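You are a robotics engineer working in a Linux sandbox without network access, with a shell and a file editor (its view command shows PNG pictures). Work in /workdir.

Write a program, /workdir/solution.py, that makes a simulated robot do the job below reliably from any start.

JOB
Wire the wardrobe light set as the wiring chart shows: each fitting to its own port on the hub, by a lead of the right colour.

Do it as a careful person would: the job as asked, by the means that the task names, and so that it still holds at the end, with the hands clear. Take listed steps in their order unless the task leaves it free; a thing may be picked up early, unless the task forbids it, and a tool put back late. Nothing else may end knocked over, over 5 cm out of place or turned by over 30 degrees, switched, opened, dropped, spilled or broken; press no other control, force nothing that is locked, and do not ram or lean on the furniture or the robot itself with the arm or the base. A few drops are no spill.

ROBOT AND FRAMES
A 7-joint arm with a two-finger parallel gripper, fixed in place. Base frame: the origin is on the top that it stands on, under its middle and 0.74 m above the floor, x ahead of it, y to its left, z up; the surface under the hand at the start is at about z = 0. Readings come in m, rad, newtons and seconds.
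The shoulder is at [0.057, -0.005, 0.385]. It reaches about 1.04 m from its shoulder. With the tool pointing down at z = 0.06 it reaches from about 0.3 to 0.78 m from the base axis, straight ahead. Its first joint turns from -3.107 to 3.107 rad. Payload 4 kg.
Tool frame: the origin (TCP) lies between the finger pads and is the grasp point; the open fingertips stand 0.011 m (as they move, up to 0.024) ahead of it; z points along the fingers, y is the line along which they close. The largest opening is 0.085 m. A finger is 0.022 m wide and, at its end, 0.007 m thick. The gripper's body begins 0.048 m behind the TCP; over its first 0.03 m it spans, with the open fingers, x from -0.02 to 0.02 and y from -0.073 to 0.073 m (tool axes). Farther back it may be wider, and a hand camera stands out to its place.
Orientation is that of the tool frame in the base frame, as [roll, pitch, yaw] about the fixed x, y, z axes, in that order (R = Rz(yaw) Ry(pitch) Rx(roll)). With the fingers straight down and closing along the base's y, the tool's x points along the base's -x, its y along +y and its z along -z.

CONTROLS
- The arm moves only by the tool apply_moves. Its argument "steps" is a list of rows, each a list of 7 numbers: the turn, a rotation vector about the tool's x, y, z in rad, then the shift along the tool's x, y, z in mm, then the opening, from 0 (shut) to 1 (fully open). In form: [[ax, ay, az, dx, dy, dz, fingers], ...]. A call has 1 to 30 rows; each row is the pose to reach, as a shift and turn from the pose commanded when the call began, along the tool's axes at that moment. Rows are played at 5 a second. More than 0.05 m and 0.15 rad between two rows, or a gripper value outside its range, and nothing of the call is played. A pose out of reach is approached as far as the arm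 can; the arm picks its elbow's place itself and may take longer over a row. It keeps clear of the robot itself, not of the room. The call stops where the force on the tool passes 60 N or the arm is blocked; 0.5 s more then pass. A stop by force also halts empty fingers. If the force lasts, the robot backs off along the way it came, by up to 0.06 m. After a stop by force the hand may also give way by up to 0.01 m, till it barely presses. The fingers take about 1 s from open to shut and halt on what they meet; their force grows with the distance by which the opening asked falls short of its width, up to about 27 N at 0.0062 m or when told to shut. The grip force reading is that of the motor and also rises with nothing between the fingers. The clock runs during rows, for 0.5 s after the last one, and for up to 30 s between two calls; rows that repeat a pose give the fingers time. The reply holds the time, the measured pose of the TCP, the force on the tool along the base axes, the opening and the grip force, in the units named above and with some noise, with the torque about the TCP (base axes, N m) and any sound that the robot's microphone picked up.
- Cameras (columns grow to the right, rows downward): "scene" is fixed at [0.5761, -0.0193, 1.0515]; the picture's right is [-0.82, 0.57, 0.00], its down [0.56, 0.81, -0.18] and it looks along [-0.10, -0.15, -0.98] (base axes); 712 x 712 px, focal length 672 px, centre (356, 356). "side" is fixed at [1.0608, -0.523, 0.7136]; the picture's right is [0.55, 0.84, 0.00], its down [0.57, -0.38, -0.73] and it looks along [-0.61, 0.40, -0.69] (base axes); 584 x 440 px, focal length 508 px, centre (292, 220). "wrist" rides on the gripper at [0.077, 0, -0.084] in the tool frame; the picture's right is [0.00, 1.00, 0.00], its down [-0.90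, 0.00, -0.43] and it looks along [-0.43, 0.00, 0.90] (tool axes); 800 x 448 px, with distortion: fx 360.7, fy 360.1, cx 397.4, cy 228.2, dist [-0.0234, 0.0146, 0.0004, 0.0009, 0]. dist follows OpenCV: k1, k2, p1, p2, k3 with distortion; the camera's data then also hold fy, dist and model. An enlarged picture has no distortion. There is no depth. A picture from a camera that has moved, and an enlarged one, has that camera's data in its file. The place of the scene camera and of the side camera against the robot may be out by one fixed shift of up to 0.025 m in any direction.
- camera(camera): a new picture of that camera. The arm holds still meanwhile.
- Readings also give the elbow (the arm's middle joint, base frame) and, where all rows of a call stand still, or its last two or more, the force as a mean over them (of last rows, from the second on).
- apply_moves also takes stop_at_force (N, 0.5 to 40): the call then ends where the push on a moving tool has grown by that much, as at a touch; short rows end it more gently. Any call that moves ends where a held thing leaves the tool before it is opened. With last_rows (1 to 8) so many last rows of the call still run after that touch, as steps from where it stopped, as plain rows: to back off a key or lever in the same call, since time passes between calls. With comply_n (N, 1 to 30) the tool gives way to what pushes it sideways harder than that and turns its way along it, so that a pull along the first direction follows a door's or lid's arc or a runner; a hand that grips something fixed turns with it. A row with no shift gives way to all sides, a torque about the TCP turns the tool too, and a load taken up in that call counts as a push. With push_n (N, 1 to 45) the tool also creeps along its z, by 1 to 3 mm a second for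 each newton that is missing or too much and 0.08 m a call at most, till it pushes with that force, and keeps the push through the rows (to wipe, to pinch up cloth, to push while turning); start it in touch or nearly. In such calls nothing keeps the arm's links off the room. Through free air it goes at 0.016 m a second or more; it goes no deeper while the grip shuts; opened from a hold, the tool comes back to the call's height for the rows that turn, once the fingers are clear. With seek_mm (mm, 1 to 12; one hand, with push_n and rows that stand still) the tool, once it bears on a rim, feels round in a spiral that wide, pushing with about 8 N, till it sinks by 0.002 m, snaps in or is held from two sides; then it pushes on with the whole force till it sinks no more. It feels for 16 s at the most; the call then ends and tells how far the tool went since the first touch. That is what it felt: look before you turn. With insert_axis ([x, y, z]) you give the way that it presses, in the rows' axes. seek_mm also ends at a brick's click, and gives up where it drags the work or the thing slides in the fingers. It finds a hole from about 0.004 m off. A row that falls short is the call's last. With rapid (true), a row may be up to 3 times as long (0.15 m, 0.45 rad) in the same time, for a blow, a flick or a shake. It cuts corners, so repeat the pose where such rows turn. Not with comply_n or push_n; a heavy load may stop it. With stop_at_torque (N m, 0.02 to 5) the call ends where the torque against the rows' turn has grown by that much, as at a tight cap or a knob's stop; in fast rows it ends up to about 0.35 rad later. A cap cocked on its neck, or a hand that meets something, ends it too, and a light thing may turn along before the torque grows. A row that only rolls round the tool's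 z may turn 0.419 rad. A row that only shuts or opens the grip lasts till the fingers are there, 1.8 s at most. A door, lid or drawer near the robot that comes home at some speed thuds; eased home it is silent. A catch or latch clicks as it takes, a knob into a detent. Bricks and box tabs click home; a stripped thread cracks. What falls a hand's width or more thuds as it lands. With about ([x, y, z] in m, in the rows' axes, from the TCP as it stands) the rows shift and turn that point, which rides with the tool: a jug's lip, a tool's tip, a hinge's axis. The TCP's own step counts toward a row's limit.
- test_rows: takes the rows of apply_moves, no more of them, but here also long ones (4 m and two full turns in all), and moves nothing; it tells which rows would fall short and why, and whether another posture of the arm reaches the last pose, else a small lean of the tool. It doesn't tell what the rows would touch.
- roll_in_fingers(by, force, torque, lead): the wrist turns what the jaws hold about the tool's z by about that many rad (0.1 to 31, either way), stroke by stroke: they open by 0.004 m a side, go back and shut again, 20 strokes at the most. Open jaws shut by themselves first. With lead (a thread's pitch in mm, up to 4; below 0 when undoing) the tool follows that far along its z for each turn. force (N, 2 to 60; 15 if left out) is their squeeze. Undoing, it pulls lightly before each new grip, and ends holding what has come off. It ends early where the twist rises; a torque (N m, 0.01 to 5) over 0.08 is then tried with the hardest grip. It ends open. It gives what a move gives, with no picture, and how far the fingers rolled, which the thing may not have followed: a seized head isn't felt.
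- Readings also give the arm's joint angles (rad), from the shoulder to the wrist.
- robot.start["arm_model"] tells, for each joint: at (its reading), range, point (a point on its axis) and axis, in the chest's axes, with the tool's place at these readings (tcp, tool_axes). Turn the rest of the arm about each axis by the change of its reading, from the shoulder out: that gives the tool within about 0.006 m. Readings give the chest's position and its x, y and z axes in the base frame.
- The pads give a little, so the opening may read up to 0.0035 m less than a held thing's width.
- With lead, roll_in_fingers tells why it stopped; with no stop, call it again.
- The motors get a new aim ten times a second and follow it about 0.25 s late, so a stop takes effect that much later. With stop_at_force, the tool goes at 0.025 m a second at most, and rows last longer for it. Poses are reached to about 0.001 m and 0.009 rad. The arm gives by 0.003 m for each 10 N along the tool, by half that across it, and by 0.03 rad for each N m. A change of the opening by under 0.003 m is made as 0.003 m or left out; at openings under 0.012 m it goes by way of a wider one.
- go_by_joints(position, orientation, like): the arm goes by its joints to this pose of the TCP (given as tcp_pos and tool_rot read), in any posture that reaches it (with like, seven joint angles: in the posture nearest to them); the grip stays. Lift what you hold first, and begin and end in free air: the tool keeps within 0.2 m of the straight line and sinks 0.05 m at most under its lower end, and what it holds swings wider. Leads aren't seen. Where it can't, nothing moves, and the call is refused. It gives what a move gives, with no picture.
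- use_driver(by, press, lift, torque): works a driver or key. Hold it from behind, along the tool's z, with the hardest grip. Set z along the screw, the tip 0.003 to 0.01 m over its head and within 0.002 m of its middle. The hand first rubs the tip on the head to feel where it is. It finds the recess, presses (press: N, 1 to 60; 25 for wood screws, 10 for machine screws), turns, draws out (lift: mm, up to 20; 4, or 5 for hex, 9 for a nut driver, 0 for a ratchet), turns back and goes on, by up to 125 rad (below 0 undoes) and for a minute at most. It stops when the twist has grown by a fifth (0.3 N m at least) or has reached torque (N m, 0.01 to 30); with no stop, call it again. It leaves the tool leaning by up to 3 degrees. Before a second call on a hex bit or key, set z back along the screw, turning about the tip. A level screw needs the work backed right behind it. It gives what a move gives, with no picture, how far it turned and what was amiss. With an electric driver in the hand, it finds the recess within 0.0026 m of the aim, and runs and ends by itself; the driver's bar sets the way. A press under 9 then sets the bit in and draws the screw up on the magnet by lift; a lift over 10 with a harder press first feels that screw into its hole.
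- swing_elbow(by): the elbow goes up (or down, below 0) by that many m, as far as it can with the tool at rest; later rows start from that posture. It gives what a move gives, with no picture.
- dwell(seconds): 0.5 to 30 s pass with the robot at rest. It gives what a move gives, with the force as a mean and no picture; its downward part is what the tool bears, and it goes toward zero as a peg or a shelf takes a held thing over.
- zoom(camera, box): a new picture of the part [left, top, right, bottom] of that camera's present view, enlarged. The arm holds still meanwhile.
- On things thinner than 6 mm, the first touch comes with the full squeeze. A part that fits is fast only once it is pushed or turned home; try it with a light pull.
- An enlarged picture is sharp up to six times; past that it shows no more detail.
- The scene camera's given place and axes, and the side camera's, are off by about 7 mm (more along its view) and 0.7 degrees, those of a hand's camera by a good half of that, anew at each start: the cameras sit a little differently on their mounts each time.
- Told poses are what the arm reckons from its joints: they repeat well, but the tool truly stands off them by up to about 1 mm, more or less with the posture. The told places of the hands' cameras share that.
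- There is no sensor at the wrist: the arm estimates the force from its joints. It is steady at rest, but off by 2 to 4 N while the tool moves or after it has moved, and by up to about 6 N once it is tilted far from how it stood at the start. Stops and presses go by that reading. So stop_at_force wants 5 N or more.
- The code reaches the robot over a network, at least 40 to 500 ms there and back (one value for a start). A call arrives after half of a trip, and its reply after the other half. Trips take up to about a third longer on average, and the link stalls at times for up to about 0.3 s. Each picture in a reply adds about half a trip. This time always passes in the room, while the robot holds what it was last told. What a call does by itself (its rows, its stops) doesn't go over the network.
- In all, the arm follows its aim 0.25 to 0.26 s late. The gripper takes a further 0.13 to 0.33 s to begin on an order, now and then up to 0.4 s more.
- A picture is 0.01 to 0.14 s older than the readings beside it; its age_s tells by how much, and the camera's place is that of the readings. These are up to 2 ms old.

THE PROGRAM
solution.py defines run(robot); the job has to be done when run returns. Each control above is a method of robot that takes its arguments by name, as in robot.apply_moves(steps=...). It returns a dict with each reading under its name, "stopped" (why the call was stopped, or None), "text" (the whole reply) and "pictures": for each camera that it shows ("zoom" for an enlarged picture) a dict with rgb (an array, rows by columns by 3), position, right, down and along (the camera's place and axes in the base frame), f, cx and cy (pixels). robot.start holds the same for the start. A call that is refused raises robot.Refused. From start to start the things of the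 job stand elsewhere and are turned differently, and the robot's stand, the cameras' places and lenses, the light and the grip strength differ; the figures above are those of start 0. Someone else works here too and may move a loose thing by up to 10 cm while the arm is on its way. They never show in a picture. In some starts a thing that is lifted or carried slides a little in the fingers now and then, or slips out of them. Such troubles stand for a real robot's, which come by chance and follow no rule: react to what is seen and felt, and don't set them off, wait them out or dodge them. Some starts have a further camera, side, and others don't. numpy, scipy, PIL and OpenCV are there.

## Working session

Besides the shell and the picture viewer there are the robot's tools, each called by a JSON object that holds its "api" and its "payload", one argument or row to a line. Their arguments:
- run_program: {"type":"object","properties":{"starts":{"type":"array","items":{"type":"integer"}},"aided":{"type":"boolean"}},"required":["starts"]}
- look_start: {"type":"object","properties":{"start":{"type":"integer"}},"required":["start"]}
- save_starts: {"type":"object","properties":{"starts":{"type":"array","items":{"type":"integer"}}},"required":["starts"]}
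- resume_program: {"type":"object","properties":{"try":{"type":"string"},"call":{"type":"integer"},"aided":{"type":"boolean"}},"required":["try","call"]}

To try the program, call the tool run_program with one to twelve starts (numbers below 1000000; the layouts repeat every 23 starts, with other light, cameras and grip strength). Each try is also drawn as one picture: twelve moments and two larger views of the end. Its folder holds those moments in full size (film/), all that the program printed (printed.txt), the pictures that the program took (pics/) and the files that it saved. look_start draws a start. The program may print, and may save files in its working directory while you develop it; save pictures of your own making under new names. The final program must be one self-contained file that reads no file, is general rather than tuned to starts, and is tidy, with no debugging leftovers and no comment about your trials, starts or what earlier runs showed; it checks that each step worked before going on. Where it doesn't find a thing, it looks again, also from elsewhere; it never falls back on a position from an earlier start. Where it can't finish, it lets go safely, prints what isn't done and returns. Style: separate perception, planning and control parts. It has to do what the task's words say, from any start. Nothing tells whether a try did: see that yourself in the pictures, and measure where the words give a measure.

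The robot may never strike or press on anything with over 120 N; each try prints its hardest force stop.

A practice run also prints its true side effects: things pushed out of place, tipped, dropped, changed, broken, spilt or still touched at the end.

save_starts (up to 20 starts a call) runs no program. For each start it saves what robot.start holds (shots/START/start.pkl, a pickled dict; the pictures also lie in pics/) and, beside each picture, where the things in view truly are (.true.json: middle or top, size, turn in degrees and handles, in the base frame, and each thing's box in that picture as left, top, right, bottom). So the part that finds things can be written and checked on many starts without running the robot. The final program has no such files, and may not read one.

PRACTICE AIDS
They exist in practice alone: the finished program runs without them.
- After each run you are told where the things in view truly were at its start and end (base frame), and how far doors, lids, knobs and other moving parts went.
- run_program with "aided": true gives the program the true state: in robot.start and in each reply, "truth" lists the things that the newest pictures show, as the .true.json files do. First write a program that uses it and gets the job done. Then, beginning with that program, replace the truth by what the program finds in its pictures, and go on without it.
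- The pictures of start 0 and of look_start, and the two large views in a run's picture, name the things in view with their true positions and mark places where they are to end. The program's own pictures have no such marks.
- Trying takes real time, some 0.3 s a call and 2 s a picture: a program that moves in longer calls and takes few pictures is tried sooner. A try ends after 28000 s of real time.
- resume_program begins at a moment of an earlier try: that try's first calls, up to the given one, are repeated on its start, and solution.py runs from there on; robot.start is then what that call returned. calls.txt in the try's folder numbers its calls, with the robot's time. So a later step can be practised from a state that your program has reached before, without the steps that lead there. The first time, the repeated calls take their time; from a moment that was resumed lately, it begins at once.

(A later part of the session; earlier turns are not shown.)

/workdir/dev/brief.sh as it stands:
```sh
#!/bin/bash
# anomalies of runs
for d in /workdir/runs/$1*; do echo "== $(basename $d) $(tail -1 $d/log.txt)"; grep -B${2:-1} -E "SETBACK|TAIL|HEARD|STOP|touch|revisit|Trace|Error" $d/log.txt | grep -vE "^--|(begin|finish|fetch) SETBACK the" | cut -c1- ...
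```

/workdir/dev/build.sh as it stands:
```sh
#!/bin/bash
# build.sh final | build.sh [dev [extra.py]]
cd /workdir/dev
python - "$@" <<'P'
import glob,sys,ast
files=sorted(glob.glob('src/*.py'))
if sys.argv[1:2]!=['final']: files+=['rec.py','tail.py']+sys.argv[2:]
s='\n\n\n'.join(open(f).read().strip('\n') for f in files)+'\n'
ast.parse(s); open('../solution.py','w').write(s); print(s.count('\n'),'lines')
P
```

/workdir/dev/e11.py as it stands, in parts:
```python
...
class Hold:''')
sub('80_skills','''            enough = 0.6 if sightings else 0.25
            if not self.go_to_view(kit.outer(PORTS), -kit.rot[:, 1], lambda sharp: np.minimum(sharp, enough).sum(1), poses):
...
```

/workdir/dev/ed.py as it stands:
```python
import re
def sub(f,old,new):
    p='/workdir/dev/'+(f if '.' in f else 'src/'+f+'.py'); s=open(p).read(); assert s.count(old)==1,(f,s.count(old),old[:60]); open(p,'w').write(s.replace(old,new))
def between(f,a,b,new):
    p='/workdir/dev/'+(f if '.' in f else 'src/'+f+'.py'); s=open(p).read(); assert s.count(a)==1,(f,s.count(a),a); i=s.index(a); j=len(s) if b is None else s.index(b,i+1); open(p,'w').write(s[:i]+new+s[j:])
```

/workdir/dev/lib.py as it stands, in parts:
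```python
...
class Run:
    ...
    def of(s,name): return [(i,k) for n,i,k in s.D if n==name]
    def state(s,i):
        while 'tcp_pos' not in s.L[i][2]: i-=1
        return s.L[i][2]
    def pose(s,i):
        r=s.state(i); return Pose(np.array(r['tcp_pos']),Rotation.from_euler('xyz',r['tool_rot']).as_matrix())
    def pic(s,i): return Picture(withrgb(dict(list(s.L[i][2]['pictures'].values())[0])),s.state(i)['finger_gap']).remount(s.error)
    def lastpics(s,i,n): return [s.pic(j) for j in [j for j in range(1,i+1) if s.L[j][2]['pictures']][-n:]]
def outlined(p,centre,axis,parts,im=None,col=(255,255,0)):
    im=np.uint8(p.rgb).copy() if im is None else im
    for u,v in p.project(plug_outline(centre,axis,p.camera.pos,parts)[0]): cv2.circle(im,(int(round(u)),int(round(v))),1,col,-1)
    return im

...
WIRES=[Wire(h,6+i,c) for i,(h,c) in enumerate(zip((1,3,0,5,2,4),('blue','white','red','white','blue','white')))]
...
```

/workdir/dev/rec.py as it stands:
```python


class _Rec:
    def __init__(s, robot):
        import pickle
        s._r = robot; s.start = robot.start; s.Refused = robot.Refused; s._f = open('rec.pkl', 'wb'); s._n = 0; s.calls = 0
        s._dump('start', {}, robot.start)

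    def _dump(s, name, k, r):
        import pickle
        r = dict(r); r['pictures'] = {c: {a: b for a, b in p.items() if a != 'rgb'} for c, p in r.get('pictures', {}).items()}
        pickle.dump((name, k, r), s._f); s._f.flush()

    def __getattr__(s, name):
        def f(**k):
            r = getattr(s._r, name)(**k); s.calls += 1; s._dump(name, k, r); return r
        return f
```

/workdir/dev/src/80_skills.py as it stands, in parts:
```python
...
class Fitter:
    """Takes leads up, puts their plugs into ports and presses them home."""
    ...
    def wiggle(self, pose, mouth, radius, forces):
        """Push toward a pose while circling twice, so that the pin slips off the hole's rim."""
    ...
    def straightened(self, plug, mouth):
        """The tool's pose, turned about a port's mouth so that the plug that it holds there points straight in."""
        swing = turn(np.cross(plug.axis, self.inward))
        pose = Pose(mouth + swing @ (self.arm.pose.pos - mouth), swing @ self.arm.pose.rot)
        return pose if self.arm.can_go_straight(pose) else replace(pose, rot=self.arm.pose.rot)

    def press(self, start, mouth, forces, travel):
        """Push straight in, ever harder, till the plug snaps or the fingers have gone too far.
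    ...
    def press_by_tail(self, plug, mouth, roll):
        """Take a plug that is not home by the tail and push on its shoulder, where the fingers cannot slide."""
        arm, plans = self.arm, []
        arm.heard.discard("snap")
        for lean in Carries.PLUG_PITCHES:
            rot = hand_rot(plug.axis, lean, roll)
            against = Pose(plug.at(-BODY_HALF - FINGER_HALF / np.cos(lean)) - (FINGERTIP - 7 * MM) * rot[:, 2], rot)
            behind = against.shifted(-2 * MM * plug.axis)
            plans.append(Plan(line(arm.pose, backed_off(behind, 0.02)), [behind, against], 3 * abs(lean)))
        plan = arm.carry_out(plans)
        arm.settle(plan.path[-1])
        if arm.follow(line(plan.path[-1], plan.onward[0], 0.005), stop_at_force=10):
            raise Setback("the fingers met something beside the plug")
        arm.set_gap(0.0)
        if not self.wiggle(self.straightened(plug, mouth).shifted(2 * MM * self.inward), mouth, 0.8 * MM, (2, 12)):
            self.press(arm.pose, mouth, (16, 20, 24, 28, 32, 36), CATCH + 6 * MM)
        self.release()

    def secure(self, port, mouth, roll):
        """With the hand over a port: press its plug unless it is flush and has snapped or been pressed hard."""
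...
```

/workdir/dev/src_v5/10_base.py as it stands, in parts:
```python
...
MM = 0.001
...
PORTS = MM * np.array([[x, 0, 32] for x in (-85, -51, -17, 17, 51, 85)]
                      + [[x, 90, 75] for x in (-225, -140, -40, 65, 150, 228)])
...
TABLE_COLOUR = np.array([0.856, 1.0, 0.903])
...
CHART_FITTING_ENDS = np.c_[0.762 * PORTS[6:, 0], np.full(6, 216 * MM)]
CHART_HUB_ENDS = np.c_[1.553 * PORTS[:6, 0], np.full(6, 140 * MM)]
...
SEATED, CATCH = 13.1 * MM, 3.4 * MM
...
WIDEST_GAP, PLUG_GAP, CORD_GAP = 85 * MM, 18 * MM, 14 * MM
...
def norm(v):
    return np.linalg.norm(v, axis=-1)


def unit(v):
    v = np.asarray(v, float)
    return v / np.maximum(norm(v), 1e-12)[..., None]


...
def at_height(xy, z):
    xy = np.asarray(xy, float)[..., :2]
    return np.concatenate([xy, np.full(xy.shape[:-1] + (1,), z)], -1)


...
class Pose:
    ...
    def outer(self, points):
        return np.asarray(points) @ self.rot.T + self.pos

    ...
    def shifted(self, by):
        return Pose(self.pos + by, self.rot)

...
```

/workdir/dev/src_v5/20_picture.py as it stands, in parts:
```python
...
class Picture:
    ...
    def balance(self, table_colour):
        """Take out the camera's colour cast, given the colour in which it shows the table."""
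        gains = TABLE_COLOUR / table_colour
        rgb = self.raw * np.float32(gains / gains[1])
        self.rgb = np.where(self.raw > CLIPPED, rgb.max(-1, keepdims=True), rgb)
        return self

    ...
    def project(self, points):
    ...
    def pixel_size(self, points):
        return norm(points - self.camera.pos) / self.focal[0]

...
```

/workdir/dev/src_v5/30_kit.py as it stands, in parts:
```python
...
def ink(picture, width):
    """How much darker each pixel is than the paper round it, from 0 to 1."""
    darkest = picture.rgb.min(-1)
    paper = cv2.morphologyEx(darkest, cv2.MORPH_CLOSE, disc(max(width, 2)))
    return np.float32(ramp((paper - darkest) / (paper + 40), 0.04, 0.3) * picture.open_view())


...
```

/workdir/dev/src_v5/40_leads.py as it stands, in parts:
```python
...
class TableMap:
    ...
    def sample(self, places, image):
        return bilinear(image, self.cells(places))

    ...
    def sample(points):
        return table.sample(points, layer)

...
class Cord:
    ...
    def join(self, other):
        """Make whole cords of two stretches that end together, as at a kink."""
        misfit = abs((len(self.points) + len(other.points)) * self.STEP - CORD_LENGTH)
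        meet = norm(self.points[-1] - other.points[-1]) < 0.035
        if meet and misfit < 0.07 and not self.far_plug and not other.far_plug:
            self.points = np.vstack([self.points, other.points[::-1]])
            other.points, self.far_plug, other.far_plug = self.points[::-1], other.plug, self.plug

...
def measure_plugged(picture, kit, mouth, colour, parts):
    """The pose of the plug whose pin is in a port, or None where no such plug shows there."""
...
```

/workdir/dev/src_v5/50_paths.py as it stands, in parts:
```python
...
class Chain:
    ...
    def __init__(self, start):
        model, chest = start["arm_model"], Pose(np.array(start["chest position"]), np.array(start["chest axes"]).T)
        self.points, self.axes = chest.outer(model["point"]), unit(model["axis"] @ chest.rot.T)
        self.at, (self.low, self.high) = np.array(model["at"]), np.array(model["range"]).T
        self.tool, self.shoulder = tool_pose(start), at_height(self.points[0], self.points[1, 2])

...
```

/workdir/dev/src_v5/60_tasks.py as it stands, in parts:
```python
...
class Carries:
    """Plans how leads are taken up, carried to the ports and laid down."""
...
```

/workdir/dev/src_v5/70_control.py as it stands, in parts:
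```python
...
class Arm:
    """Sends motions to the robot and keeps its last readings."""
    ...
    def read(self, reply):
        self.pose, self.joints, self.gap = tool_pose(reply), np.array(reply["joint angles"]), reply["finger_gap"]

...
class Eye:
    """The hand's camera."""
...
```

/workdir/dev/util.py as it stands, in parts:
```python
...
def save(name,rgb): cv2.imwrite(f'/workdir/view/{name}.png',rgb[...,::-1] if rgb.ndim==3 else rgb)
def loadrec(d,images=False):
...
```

```bash
cd /workdir/dev; cut -c1-140 ../runs/026_start1120/log.txt | grep -v "read None"; python - <<'E'
from lib import *
R=Run('026_start1120')
ims=[R.lastpics(i,1)[0] for i,k in R.of('chart')]
w=[cv2.resize(np.uint8(p.raw),(600,336),interpolation=cv2.INTER_AREA) for p in ims[::2]]
save('a',np.vstack([np.hstack(w[k:k+2]) for k in (0,2,4,6)]))
E
```

```text
[3 17s] kit [ 0.316 -0.02   0.   ] 0.98
[5 27s] kit [ 0.316 -0.006  0.   ] 0.82
[5 27s] calib 1 10 [ 0.3105 -0.0085  0.    ] [ 0.7523 -4.9462 -1.7387 -0.7335 -0.6048  1.5269] 0.03
[5 27s] colour [0.8895 1.     0.8848]
[7 33s] calib 2 8 [ 0.3086 -0.0096  0.    ] [ 2.013  -4.9065 -3.0809 -2.3787  0.4132  0.8918] 0.04
[7 33s] colour [0.8961 1.     0.8891]
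[9 38s] calib 3 6 [ 0.3086 -0.0098  0.    ] [ 1.4608 -5.4638 -3.7271 -2.4083  0.4999  0.383 ] 0.03
[9 38s] colour [0.8948 1.     0.8881]
[12 48s] calib 4 10 [ 0.3084 -0.0097  0.    ] [ 1.7637 -5.6353 -4.3201 -2.2532  0.6465  0.3058] 0.05
[12 48s] colour [0.8936 1.     0.8866]
[14 53s] calib 5 7 [ 0.3086 -0.0094 -0.0002] [ 1.8187 -5.5905 -4.6239 -2.1649  0.752   0.6186] 0.05
[14 54s] colour [0.8926 1.     0.8857]
[16 84s] chart [-0.0188  0.1666 -0.    ] 0.69
[17 104s] chart [ 0.0852  0.2218 -0.    ] 0.38
[20 135s] chart [-0.0196  0.1674 -0.    ] 0.47
[21 151s] chart [ 0.0852  0.2218 -0.    ] 0.37
[24 165s] chart [-0.0188  0.1666 -0.    ] 0.65
[25 173s] chart [ 0.0852  0.2218 -0.    ] 0.38
[28 183s] chart [-0.0196  0.1666 -0.    ] 0.45
[29 187s] chart [ 0.0852  0.2218 -0.    ] 0.37
[31 198s] chart [-0.0188  0.1666 -0.    ] 0.67
[32 206s] chart [ 0.0852  0.2218 -0.    ] 0.37
[34 219s] chart [-0.0188  0.1674 -0.    ] 0.57
[35 226s] chart [ 0.0852  0.2218 -0.    ] 0.37
[37 237s] chart [-0.0188  0.1666 -0.    ] 0.66
[38 247s] chart [ 0.0852  0.2218 -0.    ] 0.37
[42 264s] chart [-0.0188  0.1666 -0.    ] 0.71
[43 274s] chart [ 0.0852  0.2218 -0.    ] 0.38
[43 274s] END
```

View /workdir/view/a.png

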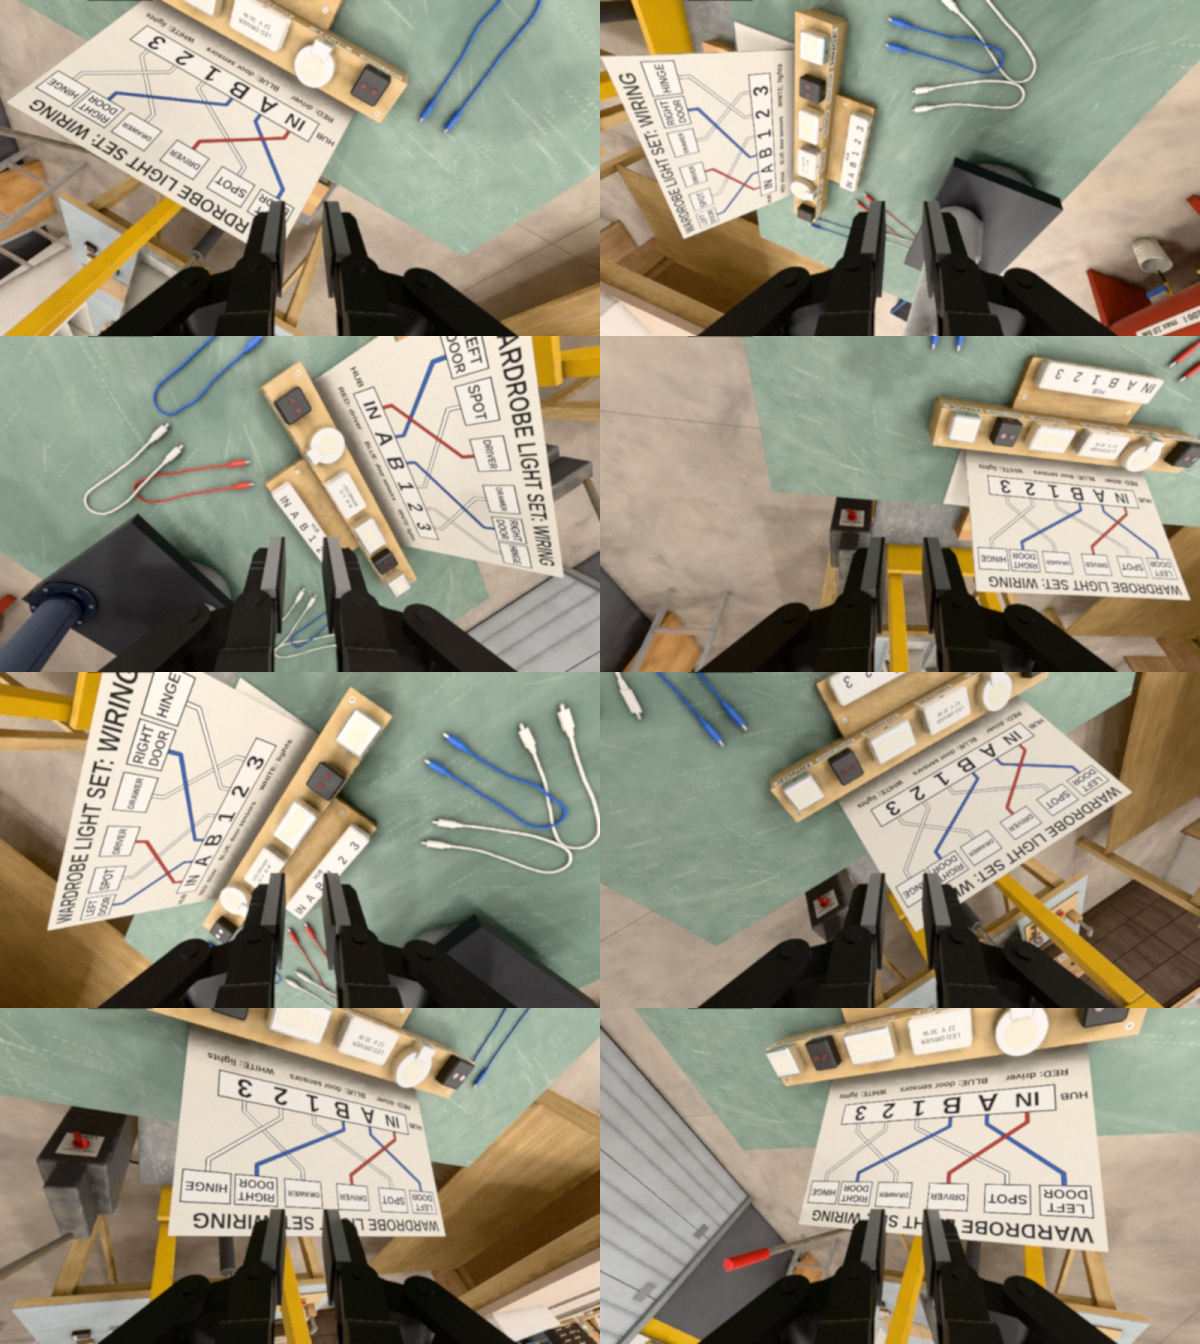

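```bash
cd /workdir/dev; cat > t_chart.py <<'E'
from lib import *
import os
def views(name):
    R=Run(name); cols=re.findall(r'colour \[(.*)\]',open(f'/workdir/runs/{name}/log.txt').read())
    col=np.array(cols[-1].split(),float) if cols else TABLE_COLOUR
    for i,k in R.of('chart'):
        p=R.lastpics(i,1)[0]
        if p.raw.shape[0]!=p.raw.shape[1] and 'wrist' in R.L[i][2]['pictures']: yield i,p.balance(col),Pose(*k['chart']),R
def table(picture,chart,marks):
    def strip(fitting, hub, offsets, image=None):
        line = np.linspace(CHART_FITTING_ENDS[fitting], CHART_HUB_ENDS[hub], 60)
        across = unit(line[-1] - line[0])[::-1] * [1, -1]
        return picture.sample(chart.outer(at_height(line[:, None] + MM * np.outer(offsets, across), 0)), image)
    E=np.array([[np.minimum(*[strip(f,h,s*np.linspace(1,4,7),marks).max(1) for s in (-1,1)]) for h in range(6)] for f in range(6)])
    T=[]
    for w in WIRES:
        r,_,b=np.log((np.median(strip(w.fitting-6,w.hub,[0]),(0,1))+10)/(np.median(strip(w.fitting-6,w.hub,[-10,10]),(0,1))+10)); T.append(b-r)
    return E,np.array(T)
TRUE=np.zeros((6,6),bool)
for w in WIRES: TRUE[w.fitting-6,w.hub]=True
if __name__=='__main__':
    for i,p,chart,R in views('026_start1120'):
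        px=p.pixel_size(chart.outer([0,.18,0])); E,T=table(p,chart,ink(p,5*MM/px))
        d=(E>.25).mean(-1)
        print(i,'px %.2f'%(px*1000),d[TRUE],'%.2f'%d[~TRUE].max(),'med',np.median(E,-1)[TRUE][[1,3,5]],T)
E
python t_chart.py; grep -c "] read" ../runs/02[046]_*/log.txt | sed 's/.*runs.//; s/.log.txt//' | tr '\n' ' '
```

```text
16 px 1.24 [0.967 1.    1.    0.967 1.    0.533] 0.23 med [0.387 0.435 0.254] [ 0.863  0.051 -0.806  0.05   0.717  0.05 ]
20 px 1.87 [1.    0.067 1.    0.1   1.    0.383] 0.20 med [0.    0.154 0.234] [ 0.242  0.04  -0.383  0.04   0.583  0.049]
24 px 1.36 [1.    0.983 1.    0.867 1.    0.   ] 0.22 med [0.395 0.326 0.065] [ 1.003  0.05  -0.801  0.045  0.535  0.039]
28 px 1.74 [0.983 0.05  0.983 0.033 1.    0.45 ] 0.13 med [0.    0.016 0.233] [ 0.335  0.035 -0.597  0.042  0.641  0.046]
31 px 1.23 [1.    0.183 1.    0.95  1.    1.   ] 0.20 med [0.194 0.318 0.491] [ 0.341  0.042 -0.82   0.049  0.966  0.052]
34 px 1.38 [1.    0.083 1.    0.333 1.    0.733] 0.18 med [0.114 0.211 0.282] [ 0.505  0.045 -0.701  0.043  0.704  0.048]
37 px 1.14 [1.  0.2 1.  0.8 1.  1. ] 0.20 med [0.218 0.366 0.513] [ 0.449  0.04  -0.675  0.052  0.9    0.056]
42 px 1.14 [1.    1.    1.    0.967 1.    0.167] 0.23 med [0.431 0.346 0.219] [ 0.968  0.051 -0.916  0.049  0.72   0.048]
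020_start1002:1 020_start1004:2 020_start1020:1 020_start1027:1 020_start1028:1 020_start1037:1 020_start1038:1 020_start1039:1 020_start1042:1 020_start1046:0 020_start1050:1 020_start1051:0 024_start1046:1 024_start1051:1 024_start1100:1 024_start1101:1 024_start1102:1 024_start1103:1 024_start1104:1 024_start1105:1 024_start1106:1 024_start1107:1 024_start1108:1 024_start1109:1 026_start1110:1 026_start1111:1 026_start1112:1 026_start1113:1 026_start1114:1 026_start1115:5 026_start1116:1 026_start1117:1 026_start1118:1 026_start1119:3 026_start1120:16 026_start1121:1 
```

```bash
cd /workdir/dev; python - <<'E'
from t_chart import *
res={t:[] for t in (.25,.15,.1,.05)}
for d in sorted(glob.glob('/workdir/runs/02[046]_*')):
    try: V=list(views(os.path.basename(d)))
    except Exception as e: continue
    for i,p,chart,R in V:
        px=p.pixel_size(chart.outer([0,.18,0])); E,T=table(p,chart,ink(p,5*MM/px))
        for t in res: dd=(E>t).mean(-1); res[t].append((dd[TRUE].min(),dd[~TRUE].max()))
for t,v in res.items():
    v=np.array(v); print(t,len(v),'pass',(v[:,0]>=.8).sum(),'false max',np.sort(v[:,1])[-4:])
E
python - <<'E'
import glob,numpy as np
for b in ('024','026'):
    g=[]
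    for d in sorted(glob.glob(f'/workdir/runs/{b}_*')):
        L=open(d+'/log.txt').read().split('\n')
        g+=[float(L[i+1].split()[4]) for i,l in enumerate(L) if '] press ' in l and "gap ['body" in L[i+1] and 'None' not in L[i+1]]
    print(b,len(g),np.percentile(g,[5,25,50,75,90,95]),np.sort(g)[-8:])
E
./brief.sh 026 1 150 | head -70
```

```text
0.25 44 pass 32 false max [0.267 0.267 0.283 0.283]
0.15 44 pass 38 false max [0.283 0.3   0.3   0.3  ]
0.1 44 pass 38 false max [0.3   0.3   0.3   0.367]
0.05 44 pass 38 false max [0.317 0.35  0.35  0.383]
024 144 [-1.185 -0.9   -0.6   -0.3    0.2    0.485] [0.5 0.5 0.7 1.1 1.3 1.4 2.  2.6]
026 132 [-1.2  -1.   -0.7  -0.4   0.19  1.3 ] [1.3 1.3 1.4 1.4 2.  2.1 2.5 3.3]
== 026_start1110 [571 1723s] END
== 026_start1111 [598 1839s] END
[184 656s] scene 3 b242,-37:96? b285,-29:80? b-3,-225:364?
[185 662s] call SETBACK go_by_joints was refused: it found no way there; nothing moved
[303 1026s] scene 4 b97,-186:376
[304 1031s] call SETBACK go_by_joints was refused: it found no way there; nothing moved
== 026_start1112 [524 1712s] END
[433 1465s] press 0.0073 [0.8, 0.5, -1.2] F[0, -21, 0] s0 | [0.5, 0.8, -1.4] F[1, -28, -1] s0 | [-0.3, 4.5, 0.2] F[0, -28, -2] s1 | [-0.4, 4.9, 0.4] F
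[435 1467s] TAIL
== 026_start1113 [592 1903s] END
== 026_start1114 [571 1767s] END
[224 804s] scene 5 r133,-249:364 r181,-248:360 b-379,89:364 b-421,103:364 w410,-112:364 w-280,-62:364 w-324,-56:364 w362,-93:364
[225 818s] call SETBACK go_by_joints was refused: it found no way there; nothing moved
[335 1165s] scene 5 r133,-250:364x1.9 r182,-248:364x1.9 b406,-218:364 b429,-261:364 w410,-111:364x2.2 w363,-91:364x2.2
[336 1176s] call SETBACK go_by_joints was refused: it found no way there; nothing moved
[413 1365s] press 0.0076 [0.3, 0.1, 0.1] F[-1, -16, 1] s0 | [0.4, 0.1, -0.0] F[-1, -20, 1] s0 | [1.7, 1.6, -0.9] F[-1, -18, 0] s0 | [1.6, 3.7, -0.7] F
[415 1367s] TAIL
== 026_start1115 [639 1992s] END
[1 0s] STOP stopped in row 1: the arm was blocked (arm near the robot's body); the commanded pose is n [0.6 0.3 0. ]
[3 8s] kit [0.336 0.43  0.   ] 0.93
[4 11s] STOP stopped in row 1: the arm was blocked (arm near the robot's body); the commanded pose is n [0.5 1.9 0.3]
[4 11s] approach_once SETBACK the hand did not arrive (stopped in row 1: the arm was blocked (arm near the robot's body); the commanded pose is now th
== 026_start1116 [597 1925s] END
== 026_start1117 [570 1687s] END
== 026_start1118 [646 2027s] END
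[191 740s] scene 5 r-233,47:368 r-192,33:364 b279,46:368 b-350,34:368 b-392,31:368 b316,39:368 w362,-28:364 w399,-46:364
[192 749s] call SETBACK go_by_joints was refused: it found no way there; nothing moved
[192 749s] posture False [-2.12  0.43 -1.9   1.86  0.22  1.73 -0.56]
[192 750s] call SETBACK go_by_joints was refused: it found no way there; nothing moved
[269 1006s] press 0.0077 [0.0, -0.0, 0.1] F[1, -15, 0] s0 | [-0.2, 0.1, 0.3] F[2, -20, 1] s0 | [-0.2, 0.1, 0.3] F[1, -24, 1] s0 | [-0.2, 0.2, 0.6] F[-
[271 1009s] TAIL
[287 1037s] press 0.0077 [-0.1, 0.1, 0.2] F[1, -15, -1] s0 | [0.0, 0.1, 0.5] F[1, -19, -2] s0 | [0.0, 0.1, 0.5] F[1, -24, 0] s0 | [-0.1, 0.2, 0.5] F[1
[289 1040s] TAIL
[641 2022s] press 0.0077 [-0.4, 0.1, 0.4] F[3, -16, -1] s0 | [-0.5, 0.4, 0.4] F[2, -20, 0] s0 | [-0.6, 0.4, 0.5] F[1, -25, 1] s0 | [-0.4, 0.6, 0.1] F[
[643 2024s] TAIL
[644 2025s] gap ['body'] -1.4 [0.027 0.008]
[644 2025s] DID revisit [0, 1, 2, 3, 4, 5, 6, 7, 8, 9, 10, 11] 
== 026_start1119 [592 1973s] END
[63 257s] took pitch 0.12 gap 0.0108 [-2.6  0.  20.4] z 0.0262 [ 1.8 -0.5  0.6] cost 9.6
[263 934s] piece red False [0.1275 0.3158 0.0023] moved [-0.1  0.6  0.5] axis [ 0.9972 -0.0745  0.    ] clutter 0.00
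[269 942s] STOP stopped in row 4: the force on the tool changed by as much as was asked; the commanded pos [ 1.6 -0.3  1.5]
[371 1263s] scene 5 r-349,-131:360 r-303,-47:360 b316,13:364 b272,5:364 b123,64:20? w391,37:360 w432,54:360
[371 1271s] call SETBACK go_by_joints was refused: it found no way there; nothing moved
[371 1271s] posture False [-1.55  0.59 -1.7   1.63 -2.55 -1.6   0.01]
[371 1272s] call SETBACK go_by_joints was refused: it found no way there; nothing moved
[371 1272s] posture False [-1.5   0.72 -1.84  1.63 -2.44 -1.7  -0.14]
[371 1272s] call SETBACK go_by_joints was refused: it found no way there; nothing moved
[371 1272s] posture False [-1.5   0.72 -1.84  1.63 -2.44 -1.7  -0.14]
[371 1273s] call SETBACK go_by_joints was refused: it found no way there; nothing moved
[371 1273s] posture False [-1.57  0.47 -1.56  1.63 -2.68 -1.52  0.17]
[371 1273s] call SETBACK go_by_joints was refused: it found no way there; nothing moved
[371 1273s] posture False [-1.55  0.59 -1.7   1.63 -2.55 -1.6   0.01]
[371 1274s] call SETBACK go_by_joints was refused: it found no way there; nothing moved
== 026_start1120 [43 274s] END
== 026_start1121 [603 1844s] END
```

```bash
cd /workdir/dev; python - <<'E'
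from lib import *
import os
ims=[]
for d in sorted(glob.glob('/workdir/runs/026_*')):
    L=open(d+'/log.txt').read().split('\n'); R=None
    for i,l in enumerate(L):
        if '] press ' in l and "gap ['body" in L[i+1] and 'None' not in L[i+1] and float(L[i+1].split()[4])>0.9:
            R=R or Run(os.path.basename(d)); n=int(L[i+1].split()[0][1:]); k=dict(R.of('gap'))[n]
            port=int(norm(R.kit.outer(PORTS)-k['mouth']).argmin())
            print(d[-4:],n,'port',port,L[i-1].split('] ',1)[1],'>',L[i+1].split("'] ")[1],'|',' | '.join(l.split(' | ')[-4:]).split('press')[-1])
            p=R.pic(n); plug=measure_plugged(p,R.kit,k['mouth'],k['colour'],['body'])
            im=outlined(p,plug.centre,plug.axis,['body']) if plug else np.uint8(p.rgb)
            u,v=np.int32(p.project(k['mouth']-SEATED*R.kit.rot[:,1])); h=im.shape[0]; u=np.clip(u,h//2,im.shape[1]-h//2)
            im=cv2.resize(im[:,u-h//2:u+h//2],(380,380)); cv2.putText(im,f'{d[-4:]} {n}',(5,18),0,.6,(255,0,255),2); ims.append(im)
while len(ims)%4: ims.append(0*ims[0])
save('a',np.vstack([np.hstack(ims[k:k+4]) for k in range(0,len(ims),4)]))
E
grep -B8 -A6 "no way on" ../runs/026_start1119/log.txt | cut -c1-160
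```

```text
1112 389 port 5 gap [] 3.3 [-0.007  0.092] > 1.0 [-0.006 -0.089] |  0.0109 [0.1, 4.2, 0.9] F[-3, -15, 4] s0 | [-0.1, 4.6, 0.9] F[-1, -21, 4] s1 | [-0.1, 4.6, 0.9] F[-1, -22, 4] s1 | [0.1, 4.5, 0.9] F[0, -2, -1] s1
1112 421 port 9 gap [] 5.0 [0.007 0.044] > 3.3 [-0.024  0.113] | [-0.0, 4.4, -1.4] F[-2, -23, -2] s0 | [0.1, 6.2, -1.0] F[-2, -28, -2] s0 | [0.1, 6.3, -1.0] F[-2, -35, -2] s0 | [0.1, 6.3, -1.0] F[1, -2, -2] s0
1114 399 port 10 gap [] 4.3 [-0.     0.008] > 2.0 [0.005 0.007] | [0.1, 1.6, 0.3] F[0, -15, 3] s0 | [0.2, 2.2, 0.3] F[-2, -18, 2] s0 | [0.1, 2.9, 0.2] F[-2, -22, 1] s0 | [-0.1, 2.9, 0.1] F[1, 0, 0] s0
1115 588 port 5 gap [] 4.8 [ 0.005 -0.006] > 1.3 [-0.002 -0.1  ] | [-0.1, 1.5, -0.3] F[-2, -19, 3] s0 | [0.1, 5.8, -0.3] F[-4, -17, 1] s1 | [0.2, 5.9, -0.2] F[-4, -24, 2] s1 | [0.2, 5.9, -0.2] F[-3, -4, 2] s1
1116 582 port 9 gap [] 3.1 [0.004 0.013] > 1.4 [-0.008 -0.138] |  0.0108 [0.2, 3.0, -0.0] F[-3, -11, 0] s1 | [-0.1, 4.2, -0.1] F[-2, -13, -1] s1 | [-0.1, 4.1, -0.1] F[-2, -1, 2] s1
1117 516 port 5 gap [] 3.0 [-0.     0.011] > 2.1 [ 0.001 -0.141] |  0.0106 [-0.0, 3.5, 0.2] F[0, -12, 2] s1 | [-0.1, 4.4, -0.0] F[0, -16, 1] s1 | [-0.1, 4.3, -0.1] F[0, -4, 0] s1
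1117 556 port 9 gap [] 3.2 [0.    0.006] > 1.3 [ 0.    -0.164] |  0.0106 [-0.0, 4.4, -0.2] F[-1, -9, 5] s1 | [-0.0, 4.7, -0.1] F[-1, -15, 1] s1 | [-0.0, 4.7, -0.1] F[-1, -3, 0] s1
1118 254 port 10 gap [] 3.7 [0.01  0.044] > 2.5 [-0.001 -0.014] | [0.1, 2.5, 0.6] F[3, -18, -5] s0 | [0.1, 3.0, 0.8] F[2, -23, -6] s0 | [0.3, 4.2, 1.4] F[2, -25, -5] s0 | [0.3, 4.2, 1.4] F[1, 2, -4] s0
1119 157 port 11 gap [] 3.7 [-0.003 -0.01 ] > 1.4 [-0.001 -0.086] |  0.0108 [0.2, 1.6, -0.2] F[0, -12, -1] s0 | [-0.2, 4.3, -0.3] F[1, -15, -2] s1 | [-0.2, 4.4, -0.3] F[1, -18, -2] s1 | [-0.3, 4.3, -0.3] F[1, 1, -1] s1
1119 549 port 5 gap [] 5.5 [-0.002 -0.019] > 1.0 [0.001 0.023] | [-0.1, 1.6, -1.3] F[4, -16, -1] s0 | [-0.0, 4.9, -1.6] F[5, -18, -5] s1 | [0.1, 5.0, -1.6] F[3, -23, -6] s1 | [0.1, 4.9, -1.6] F[0, 1, -1] s1
[28 168s] chart [-0.0804  0.169  -0.    ] 1.00
[28 168s] read 1b 3w 0r 5w 2b 4w
[45 215s] scene 5 r-183,-22:368 r-141,-32:368 b-393,-7:372 b315,14:364 b272,6:364 b-349,-11:372 w159,-3:360 w203,3:360 w432,55:360 w391,38:360 w-329,80:384?
[46 229s] posture True [-1.18  0.34 -1.38  1.63 -2.81 -1.57 -0.05]
[50 235s] piece white True [ 0.3049 -0.072   0.0065] moved [-1.7 -1.3  1. ] axis [0.9892 0.1435 0.0316] clutter 0.00
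[52 241s] posture True [-1.29  0.33 -1.46  1.66 -2.82 -1.54 -0.06]
[56 247s] piece white True [ 0.3047 -0.072   0.0063] moved [-0.2 -0.  -0.2] axis [ 0.9888  0.1485 -0.0119] clutter 0.00
[63 257s] took pitch 0.12 gap 0.0108 [-2.6  0.  20.4] z 0.0262 [ 1.8 -0.5  0.6] cost 9.6
[63 257s] begin SETBACK the arm has no way on from here
[87 335s] posture True [-0.48  0.48 -0.86  1.32  0.16  1.65  2.79]
[90 343s] scene 6 r-181,-24:364 r-139,-35:364 b276,3:368x3.0 b-347,-15:364 b319,11:364x3.0 b-392,-12:364 w393,-14:356 w430,52:360 w390,35:360 w234,-2:356 w-330,
[92 360s] posture True [-1.57  0.57 -1.87  1.75 -2.6  -1.58  0.47]
[96 368s] piece white True [ 0.3075 -0.1413  0.0071] moved [0.1 3.  1.6] axis [ 0.6944  0.7178 -0.0512] clutter 0.00
[103 379s] took pitch 0.00 gap 0.0108 [-2.9  0.  19.1] z 0.0258 [ 0.5 -1.1  0.7] cost 8.4
[107 447s] held [-2.9  0.  19.1] 0.001 -> [-3.  0. 19.] 0.038
```

View /workdir/view/a.png

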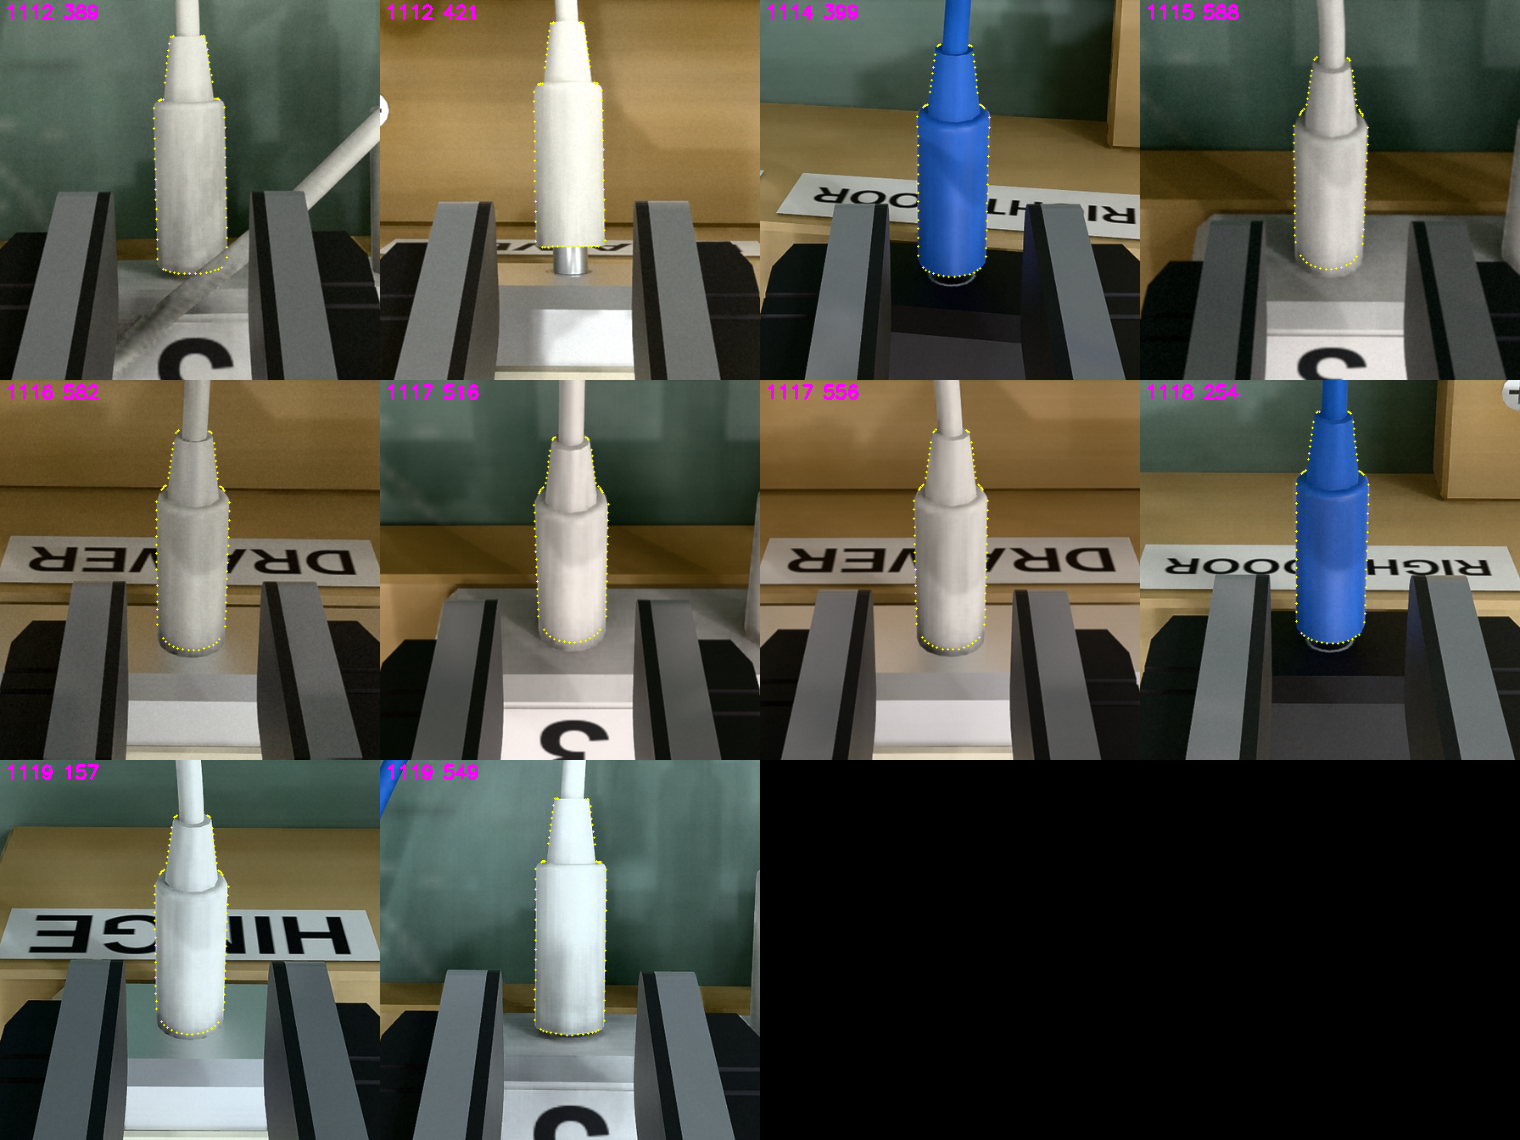

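```bash
cd /workdir/dev; awk -F'[[ ]' '($2>=238 && $2<=292) || $2>=612' ../runs/026_start1118/log.txt | cut -c1-400; python - <<'E'
from lib import *
import os
for d in sorted(glob.glob('/workdir/runs/026_*')):
    L=loadrec(os.path.basename(d)); c=Counter(h.strip() for l in L for h in re.findall('heard: (.*)',l[2].get('text','')))
    print(d[-4:],dict(c),end='; ')
E
```

```text
[239 944s] held [-3.3  0.  19.3] 0.002 -> [-4.1  0.5 18.7] 0.039
[239 944s] line_up RIGHT DOOR roll 0.00 hole [0.2 0.2 0.2]
[244 962s] wiggle None [-0.3 -1.4  0.6] F [ 1.6 -7.6 -0.7]
[245 963s] gap [] 3.7 [0.01  0.044]
[251 976s] press 0.0109 [0.4, 1.2, 0.8] F[3, -9, -4] s0 | [0.3, 1.6, 0.8] F[3, -13, -5] s0 | [0.1, 2.5, 0.6] F[3, -18, -5] s0 | [0.1, 3.0, 0.8] F[2, -23, -6] s0 | [0.3, 4.2, 1.4] F[2, -25, -5] s0 | [0.3, 4.2, 1.4] F[1, 2, -4] s0
[254 979s] gap ['body'] 2.5 [-0.001 -0.014]
[262 993s] wiggle None [-0.2 -2.   0.6] F [  0.5 -13.6   0.6]
[269 1006s] press 0.0077 [0.0, -0.0, 0.1] F[1, -15, 0] s0 | [-0.2, 0.1, 0.3] F[2, -20, 1] s0 | [-0.2, 0.1, 0.3] F[1, -24, 1] s0 | [-0.2, 0.2, 0.6] F[-1, -28, 1] s0 | [-0.3, 0.8, 0.8] F[0, -32, 1] s0 | [0.1, 1.2, 1.0] F[-3, -35, 1] s0 | [0.4, 1.1, 0.8] F[0, 1, 0] s0
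[271 1009s] TAIL
[272 1010s] gap ['body'] 1.8 [ 0.003 -0.022]
[280 1023s] wiggle None [-0.1 -2.1  1.4] F [  0.6 -13.7   0.6]
[287 1037s] press 0.0077 [-0.1, 0.1, 0.2] F[1, -15, -1] s0 | [0.0, 0.1, 0.5] F[1, -19, -2] s0 | [0.0, 0.1, 0.5] F[1, -24, 0] s0 | [-0.1, 0.2, 0.5] F[1, -27, 0] s0 | [-0.1, 0.4, 0.8] F[0, -31, 1] s0 | [-0.0, 0.4, 0.8] F[0, -34, 0] s0 | [0.4, 0.4, 0.6] F[1, 1, 0] s0
[289 1040s] TAIL
[290 1041s] gap ['body'] 2.1 [ 0.024 -0.062]
[290 1041s] DID finish [2, 3, 4, 7, 10, 11] 
[612 1974s] gap ['body'] -0.5 [-0.004 -0.031]
[613 1975s] gap ['body'] -0.3 [-0.004 -0.081]
[614 1977s] gap ['body'] 3.6 [ 0.029 -0.135]
[615 1977s] gap ['body'] -1.4 [0.016 0.011]
[618 1982s] gap ['body'] -0.3 [-0.013 -0.036]
[619 1984s] gap ['body'] -0.6 [-0.007 -0.003]
[620 1985s] gap ['body'] -0.7 [-0.009 -0.029]
[621 1986s] gap ['body'] 3.3 [-0.004 -0.073]
[624 1992s] gap ['body'] 2.8 [ 0.035 -0.047]
[624 1992s] DID inspect [0, 1, 2, 3, 4, 5, 6, 7, 8, 9, 10, 11] {10}
[626 1995s] gap ['body'] 2.3 [ 0.023 -0.039]
[634 2007s] wiggle None [-1.1 -1.9  1.3] F [  2.1 -13.4   2. ]
[641 2022s] press 0.0077 [-0.4, 0.1, 0.4] F[3, -16, -1] s0 | [-0.5, 0.4, 0.4] F[2, -20, 0] s0 | [-0.6, 0.4, 0.5] F[1, -25, 1] s0 | [-0.4, 0.6, 0.1] F[3, -30, 1] s0 | [-0.3, 4.2, -2.4] F[3, -32, 0] s1 | [-0.3, 4.5, -2.3] F[3, -36, -1] s1 | [-0.3, 4.5, -2.3] F[3, 0, 0] s1
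[643 2024s] TAIL
[644 2025s] gap ['body'] -1.4 [0.027 0.008]
[644 2025s] DID revisit [0, 1, 2, 3, 4, 5, 6, 7, 8, 9, 10, 11] 
[646 2027s] END
1110 {'snap': 12}; 1111 {'snap': 12}; 1112 {'snap': 12}; 1113 {'snap': 12}; 1114 {'snap': 12}; 1115 {'snap': 12}; 1116 {'snap': 12}; 1117 {'snap': 12}; 1118 {'snap': 12}; 1119 {'snap': 12}; 1120 {}; 1121 {'snap': 12}; 
```

```bash
cd /workdir/dev; grep "] press" ../runs/026_start1118/log.txt | python -c "
import sys,re
for l in sys.stdin: print(l.split()[0],[ (int(a),int(b)) for a,b in re.findall(r'F\[-?\d+, (-?\d+), -?\d+\] s(\d)',l)])"
python - <<'E'
from ed import *
sub('80_skills','''        if not self.wiggle(self.straightened(plug, mouth).shifted(2 * MM * self.inward), mouth, 0.8 * MM, (2, 12)):
            self.press(arm.pose, mouth, (16, 20, 24, 28, 32, 36), CATCH + 6 * MM)
''','''        if not self.wiggle(self.straightened(plug, mouth).shifted(2 * MM * self.inward), mouth, RADIUS, FORCES):
            self.press(arm.pose, mouth, PRESSES, CATCH + 6 * MM)
''')
E
cat > mkx.py <<'E'
import sys
from lib import *
CASES={}
for name,n in (('026_start1118',254),('026_start1118',290),('026_start1112',421),('026_start1114',399)):
    R=Run(name); k=dict(R.of('gap'))[n]; s=R.L[0][2]
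    col=re.findall(r'colour \[(.*)\]',open(f'/workdir/runs/{name}/log.txt').read())[-1].split()
    def plain(x): return {a:plain(b) for a,b in x.items()} if isinstance(x,dict) else np.asarray(x).tolist()
    CASES[tuple(R.state(n)['tcp_pos'])]=plain(dict(pos=R.kit.pos,rot=R.kit.rot,error=R.error,mouth=k['mouth'],colour=k['colour'],table=np.array(col,float),
      start={a:s[a] for a in ('arm_model','chest position','chest axes','tcp_pos','tool_rot')},wrist=s['pictures']['wrist']))
open('x2.py','w').write(f'''
CASES = {CASES}
{sys.argv[1]}
def _run(robot):
    c = CASES[min(CASES, key=lambda p: norm(np.array(p) - robot.start["tcp_pos"]))]
    start = dict(robot.start); robot.start = dict(c["start"], **{{"joint angles": start["joint angles"], "finger_gap": start["finger_gap"]}})
    arm = Arm(robot); eye = Eye(arm, dict(pictures=dict(wrist=dict(c["wrist"], rgb=np.zeros((448, 800, 3))))))
    arm.read(start); arm.aim = arm.pose; arm.opening = PLUG_GAP
    eye.error, eye.table_colour = np.array(c["error"]), np.array(c["table"])
    kit, mouth = Pose(np.array(c["pos"]), np.array(c["rot"])), np.array(c["mouth"])
    port = int(norm(kit.outer(PORTS) - mouth).argmin())
    f = Fitter(arm, eye, Carries(arm.paths, kit, [])); f.plugged[port] = c["colour"]
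    f.secure(port, mouth, 0.0)
'''.replace('"finger_gap": start["finger_gap"]','"finger_gap": start["finger_gap"], "wrist_force": [0, 0, 0]'))
E
python mkx.py "RADIUS, FORCES, PRESSES = 2.5 * MM, (10, 28), (28, 32, 36)"; ./build.sh dev x2.py; sed -n '250,260p' ../runs/026_start1118/calls.txt
```

```text
[58 [(-13, 0), (-14, 0), (-20, 1), (-22, 1), (-2, 1)]
[89 [(-10, 0), (-12, 0), (-16, 0), (-15, 1), (-21, 1), (3, 1)]
[131 [(-10, 0), (-17, 1), (-19, 1), (-1, 1)]
[170 [(-11, 0), (-16, 1), (-18, 1), (-1, 1)]
[216 [(-11, 0), (-16, 0), (-18, 0), (-23, 0), (-22, 1), (0, 1)]
[251 [(-9, 0), (-13, 0), (-18, 0), (-23, 0), (-25, 0), (2, 0)]
[269 [(-15, 0), (-20, 0), (-24, 0), (-28, 0), (-32, 0), (-35, 0), (1, 0)]
[287 [(-15, 0), (-19, 0), (-24, 0), (-27, 0), (-31, 0), (-34, 0), (1, 0)]
[368 [(-11, 0), (-16, 0), (-17, 1), (-22, 1), (0, 1)]
[399 [(-12, 0), (-15, 0), (-14, 0), (-20, 1), (-25, 1), (-1, 1)]
[445 [(-12, 0), (-16, 0), (-16, 1), (-23, 1), (0, 1)]
[481 [(-8, 1), (-12, 1), (-2, 1)]
[556 [(-12, 0), (-14, 1), (-18, 1), (-2, 1)]
[600 [(-11, 0), (-10, 1), (-15, 1), (1, 1)]
[641 [(-16, 0), (-20, 0), (-25, 0), (-30, 0), (-32, 1), (-36, 1), (0, 1)]
2427 lines
250 657.8 s apply_moves
251 659.5 s apply_moves
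252 661.0 s apply_moves
253 662.7 s apply_moves
254 663.1 s zoom
255 664.9 s apply_moves
256 666.2 s apply_moves
257 667.6 s apply_moves
258 669.0 s apply_moves
259 670.4 s apply_moves
260 672.5 s apply_moves
```

{"api": "resume_program", "payload": {
  "try": "026_start1118",
  "call": 254
}}

```text
start 1118: the program ran to its end; ended at 640 s after 1 calls; force stops 0; side effects: none; picture: runs/027_start1118/film.png
truly, at the start (base frame, m): blue lead middle [0.258, -0.191, 0.002]; blue plug middle [0.16, -0.138, 0.006], turned 50.0 degrees; blue plug middle [0.189, -0.104, 0.006], turned 50.0 degrees; white lead middle [0.434, -0.154, 0.003]; white plug middle [0.336, -0.101, 0.006], turned 50.0 degrees; white plug middle [0.365, -0.066, 0.006], turned 50.0 degrees; red lead middle [0.332, -0.099, 0.002]; red plug middle [0.261, -0.013, 0.006], turned 28.0 degrees; red plug middle [0.3, 0.008, 0.006], turned 28.0 degrees; white lead middle [0.628, 0.142, 0.002]; white plug middle [0.593, 0.247, 0.006], turned 7.0 degrees; white plug middle [0.636, 0.253, 0.006], turned 7.0 degrees; blue lead middle [0.706, 0.27, 0.002]; blue plug middle [0.626, 0.348, 0.006], turned 40.0 degrees; blue plug middle [0.657, 0.368, 0.006], turned 36.0 degrees; white lead middle [0.786, 0.255, 0.002]
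truly, at the end (base frame, m): blue lead middle [0.258, -0.191, 0.002]; blue plug middle [0.16, -0.138, 0.006], turned 50.0 degrees; blue plug middle [0.189, -0.104, 0.006], turned 50.0 degrees; white lead middle [0.587, 0.182, 0.068]; white plug middle [0.505, 0.147, 0.032], turned 45.0 degrees; white plug middle [0.567, 0.335, 0.076], turned -134.0 degrees; red lead middle [0.331, -0.1, 0.002]; red plug middle [0.261, -0.013, 0.006], turned 28.0 degrees; red plug middle [0.3, 0.006, 0.006], turned 26.0 degrees; white lead middle [0.439, 0.019, 0.03]; white plug middle [0.307, 0.075, 0.076], turned 45.0 degrees; white plug middle [0.481, 0.122, 0.032], turned 45.0 degrees; blue lead middle [0.706, 0.27, 0.002]; blue plug middle [0.626, 0.348, 0.006], turned 40.0 degrees; blue plug middle [0.657, 0.368, 0.006], turned 36.0 degrees; white lead middle [0.786, 0.255, 0.002]
Traceback (most recent call last):
  File "solution.py", line 2411, in run
    try: _run(robot)
         ~~~~^^^^^^^
  File "solution.py", line 2427, in _run
    f.secure(port, mouth, 0.0)
    ~~~~~~~~^^^^^^^^^^^^^^^^^^
  File "solution.py", line 2124, in secure
    raise Setback(f"the plug is not home in {PORT_NAMES[port]}")
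<run_path>.Setback: the plug is not home in RIGHT DOOR
```

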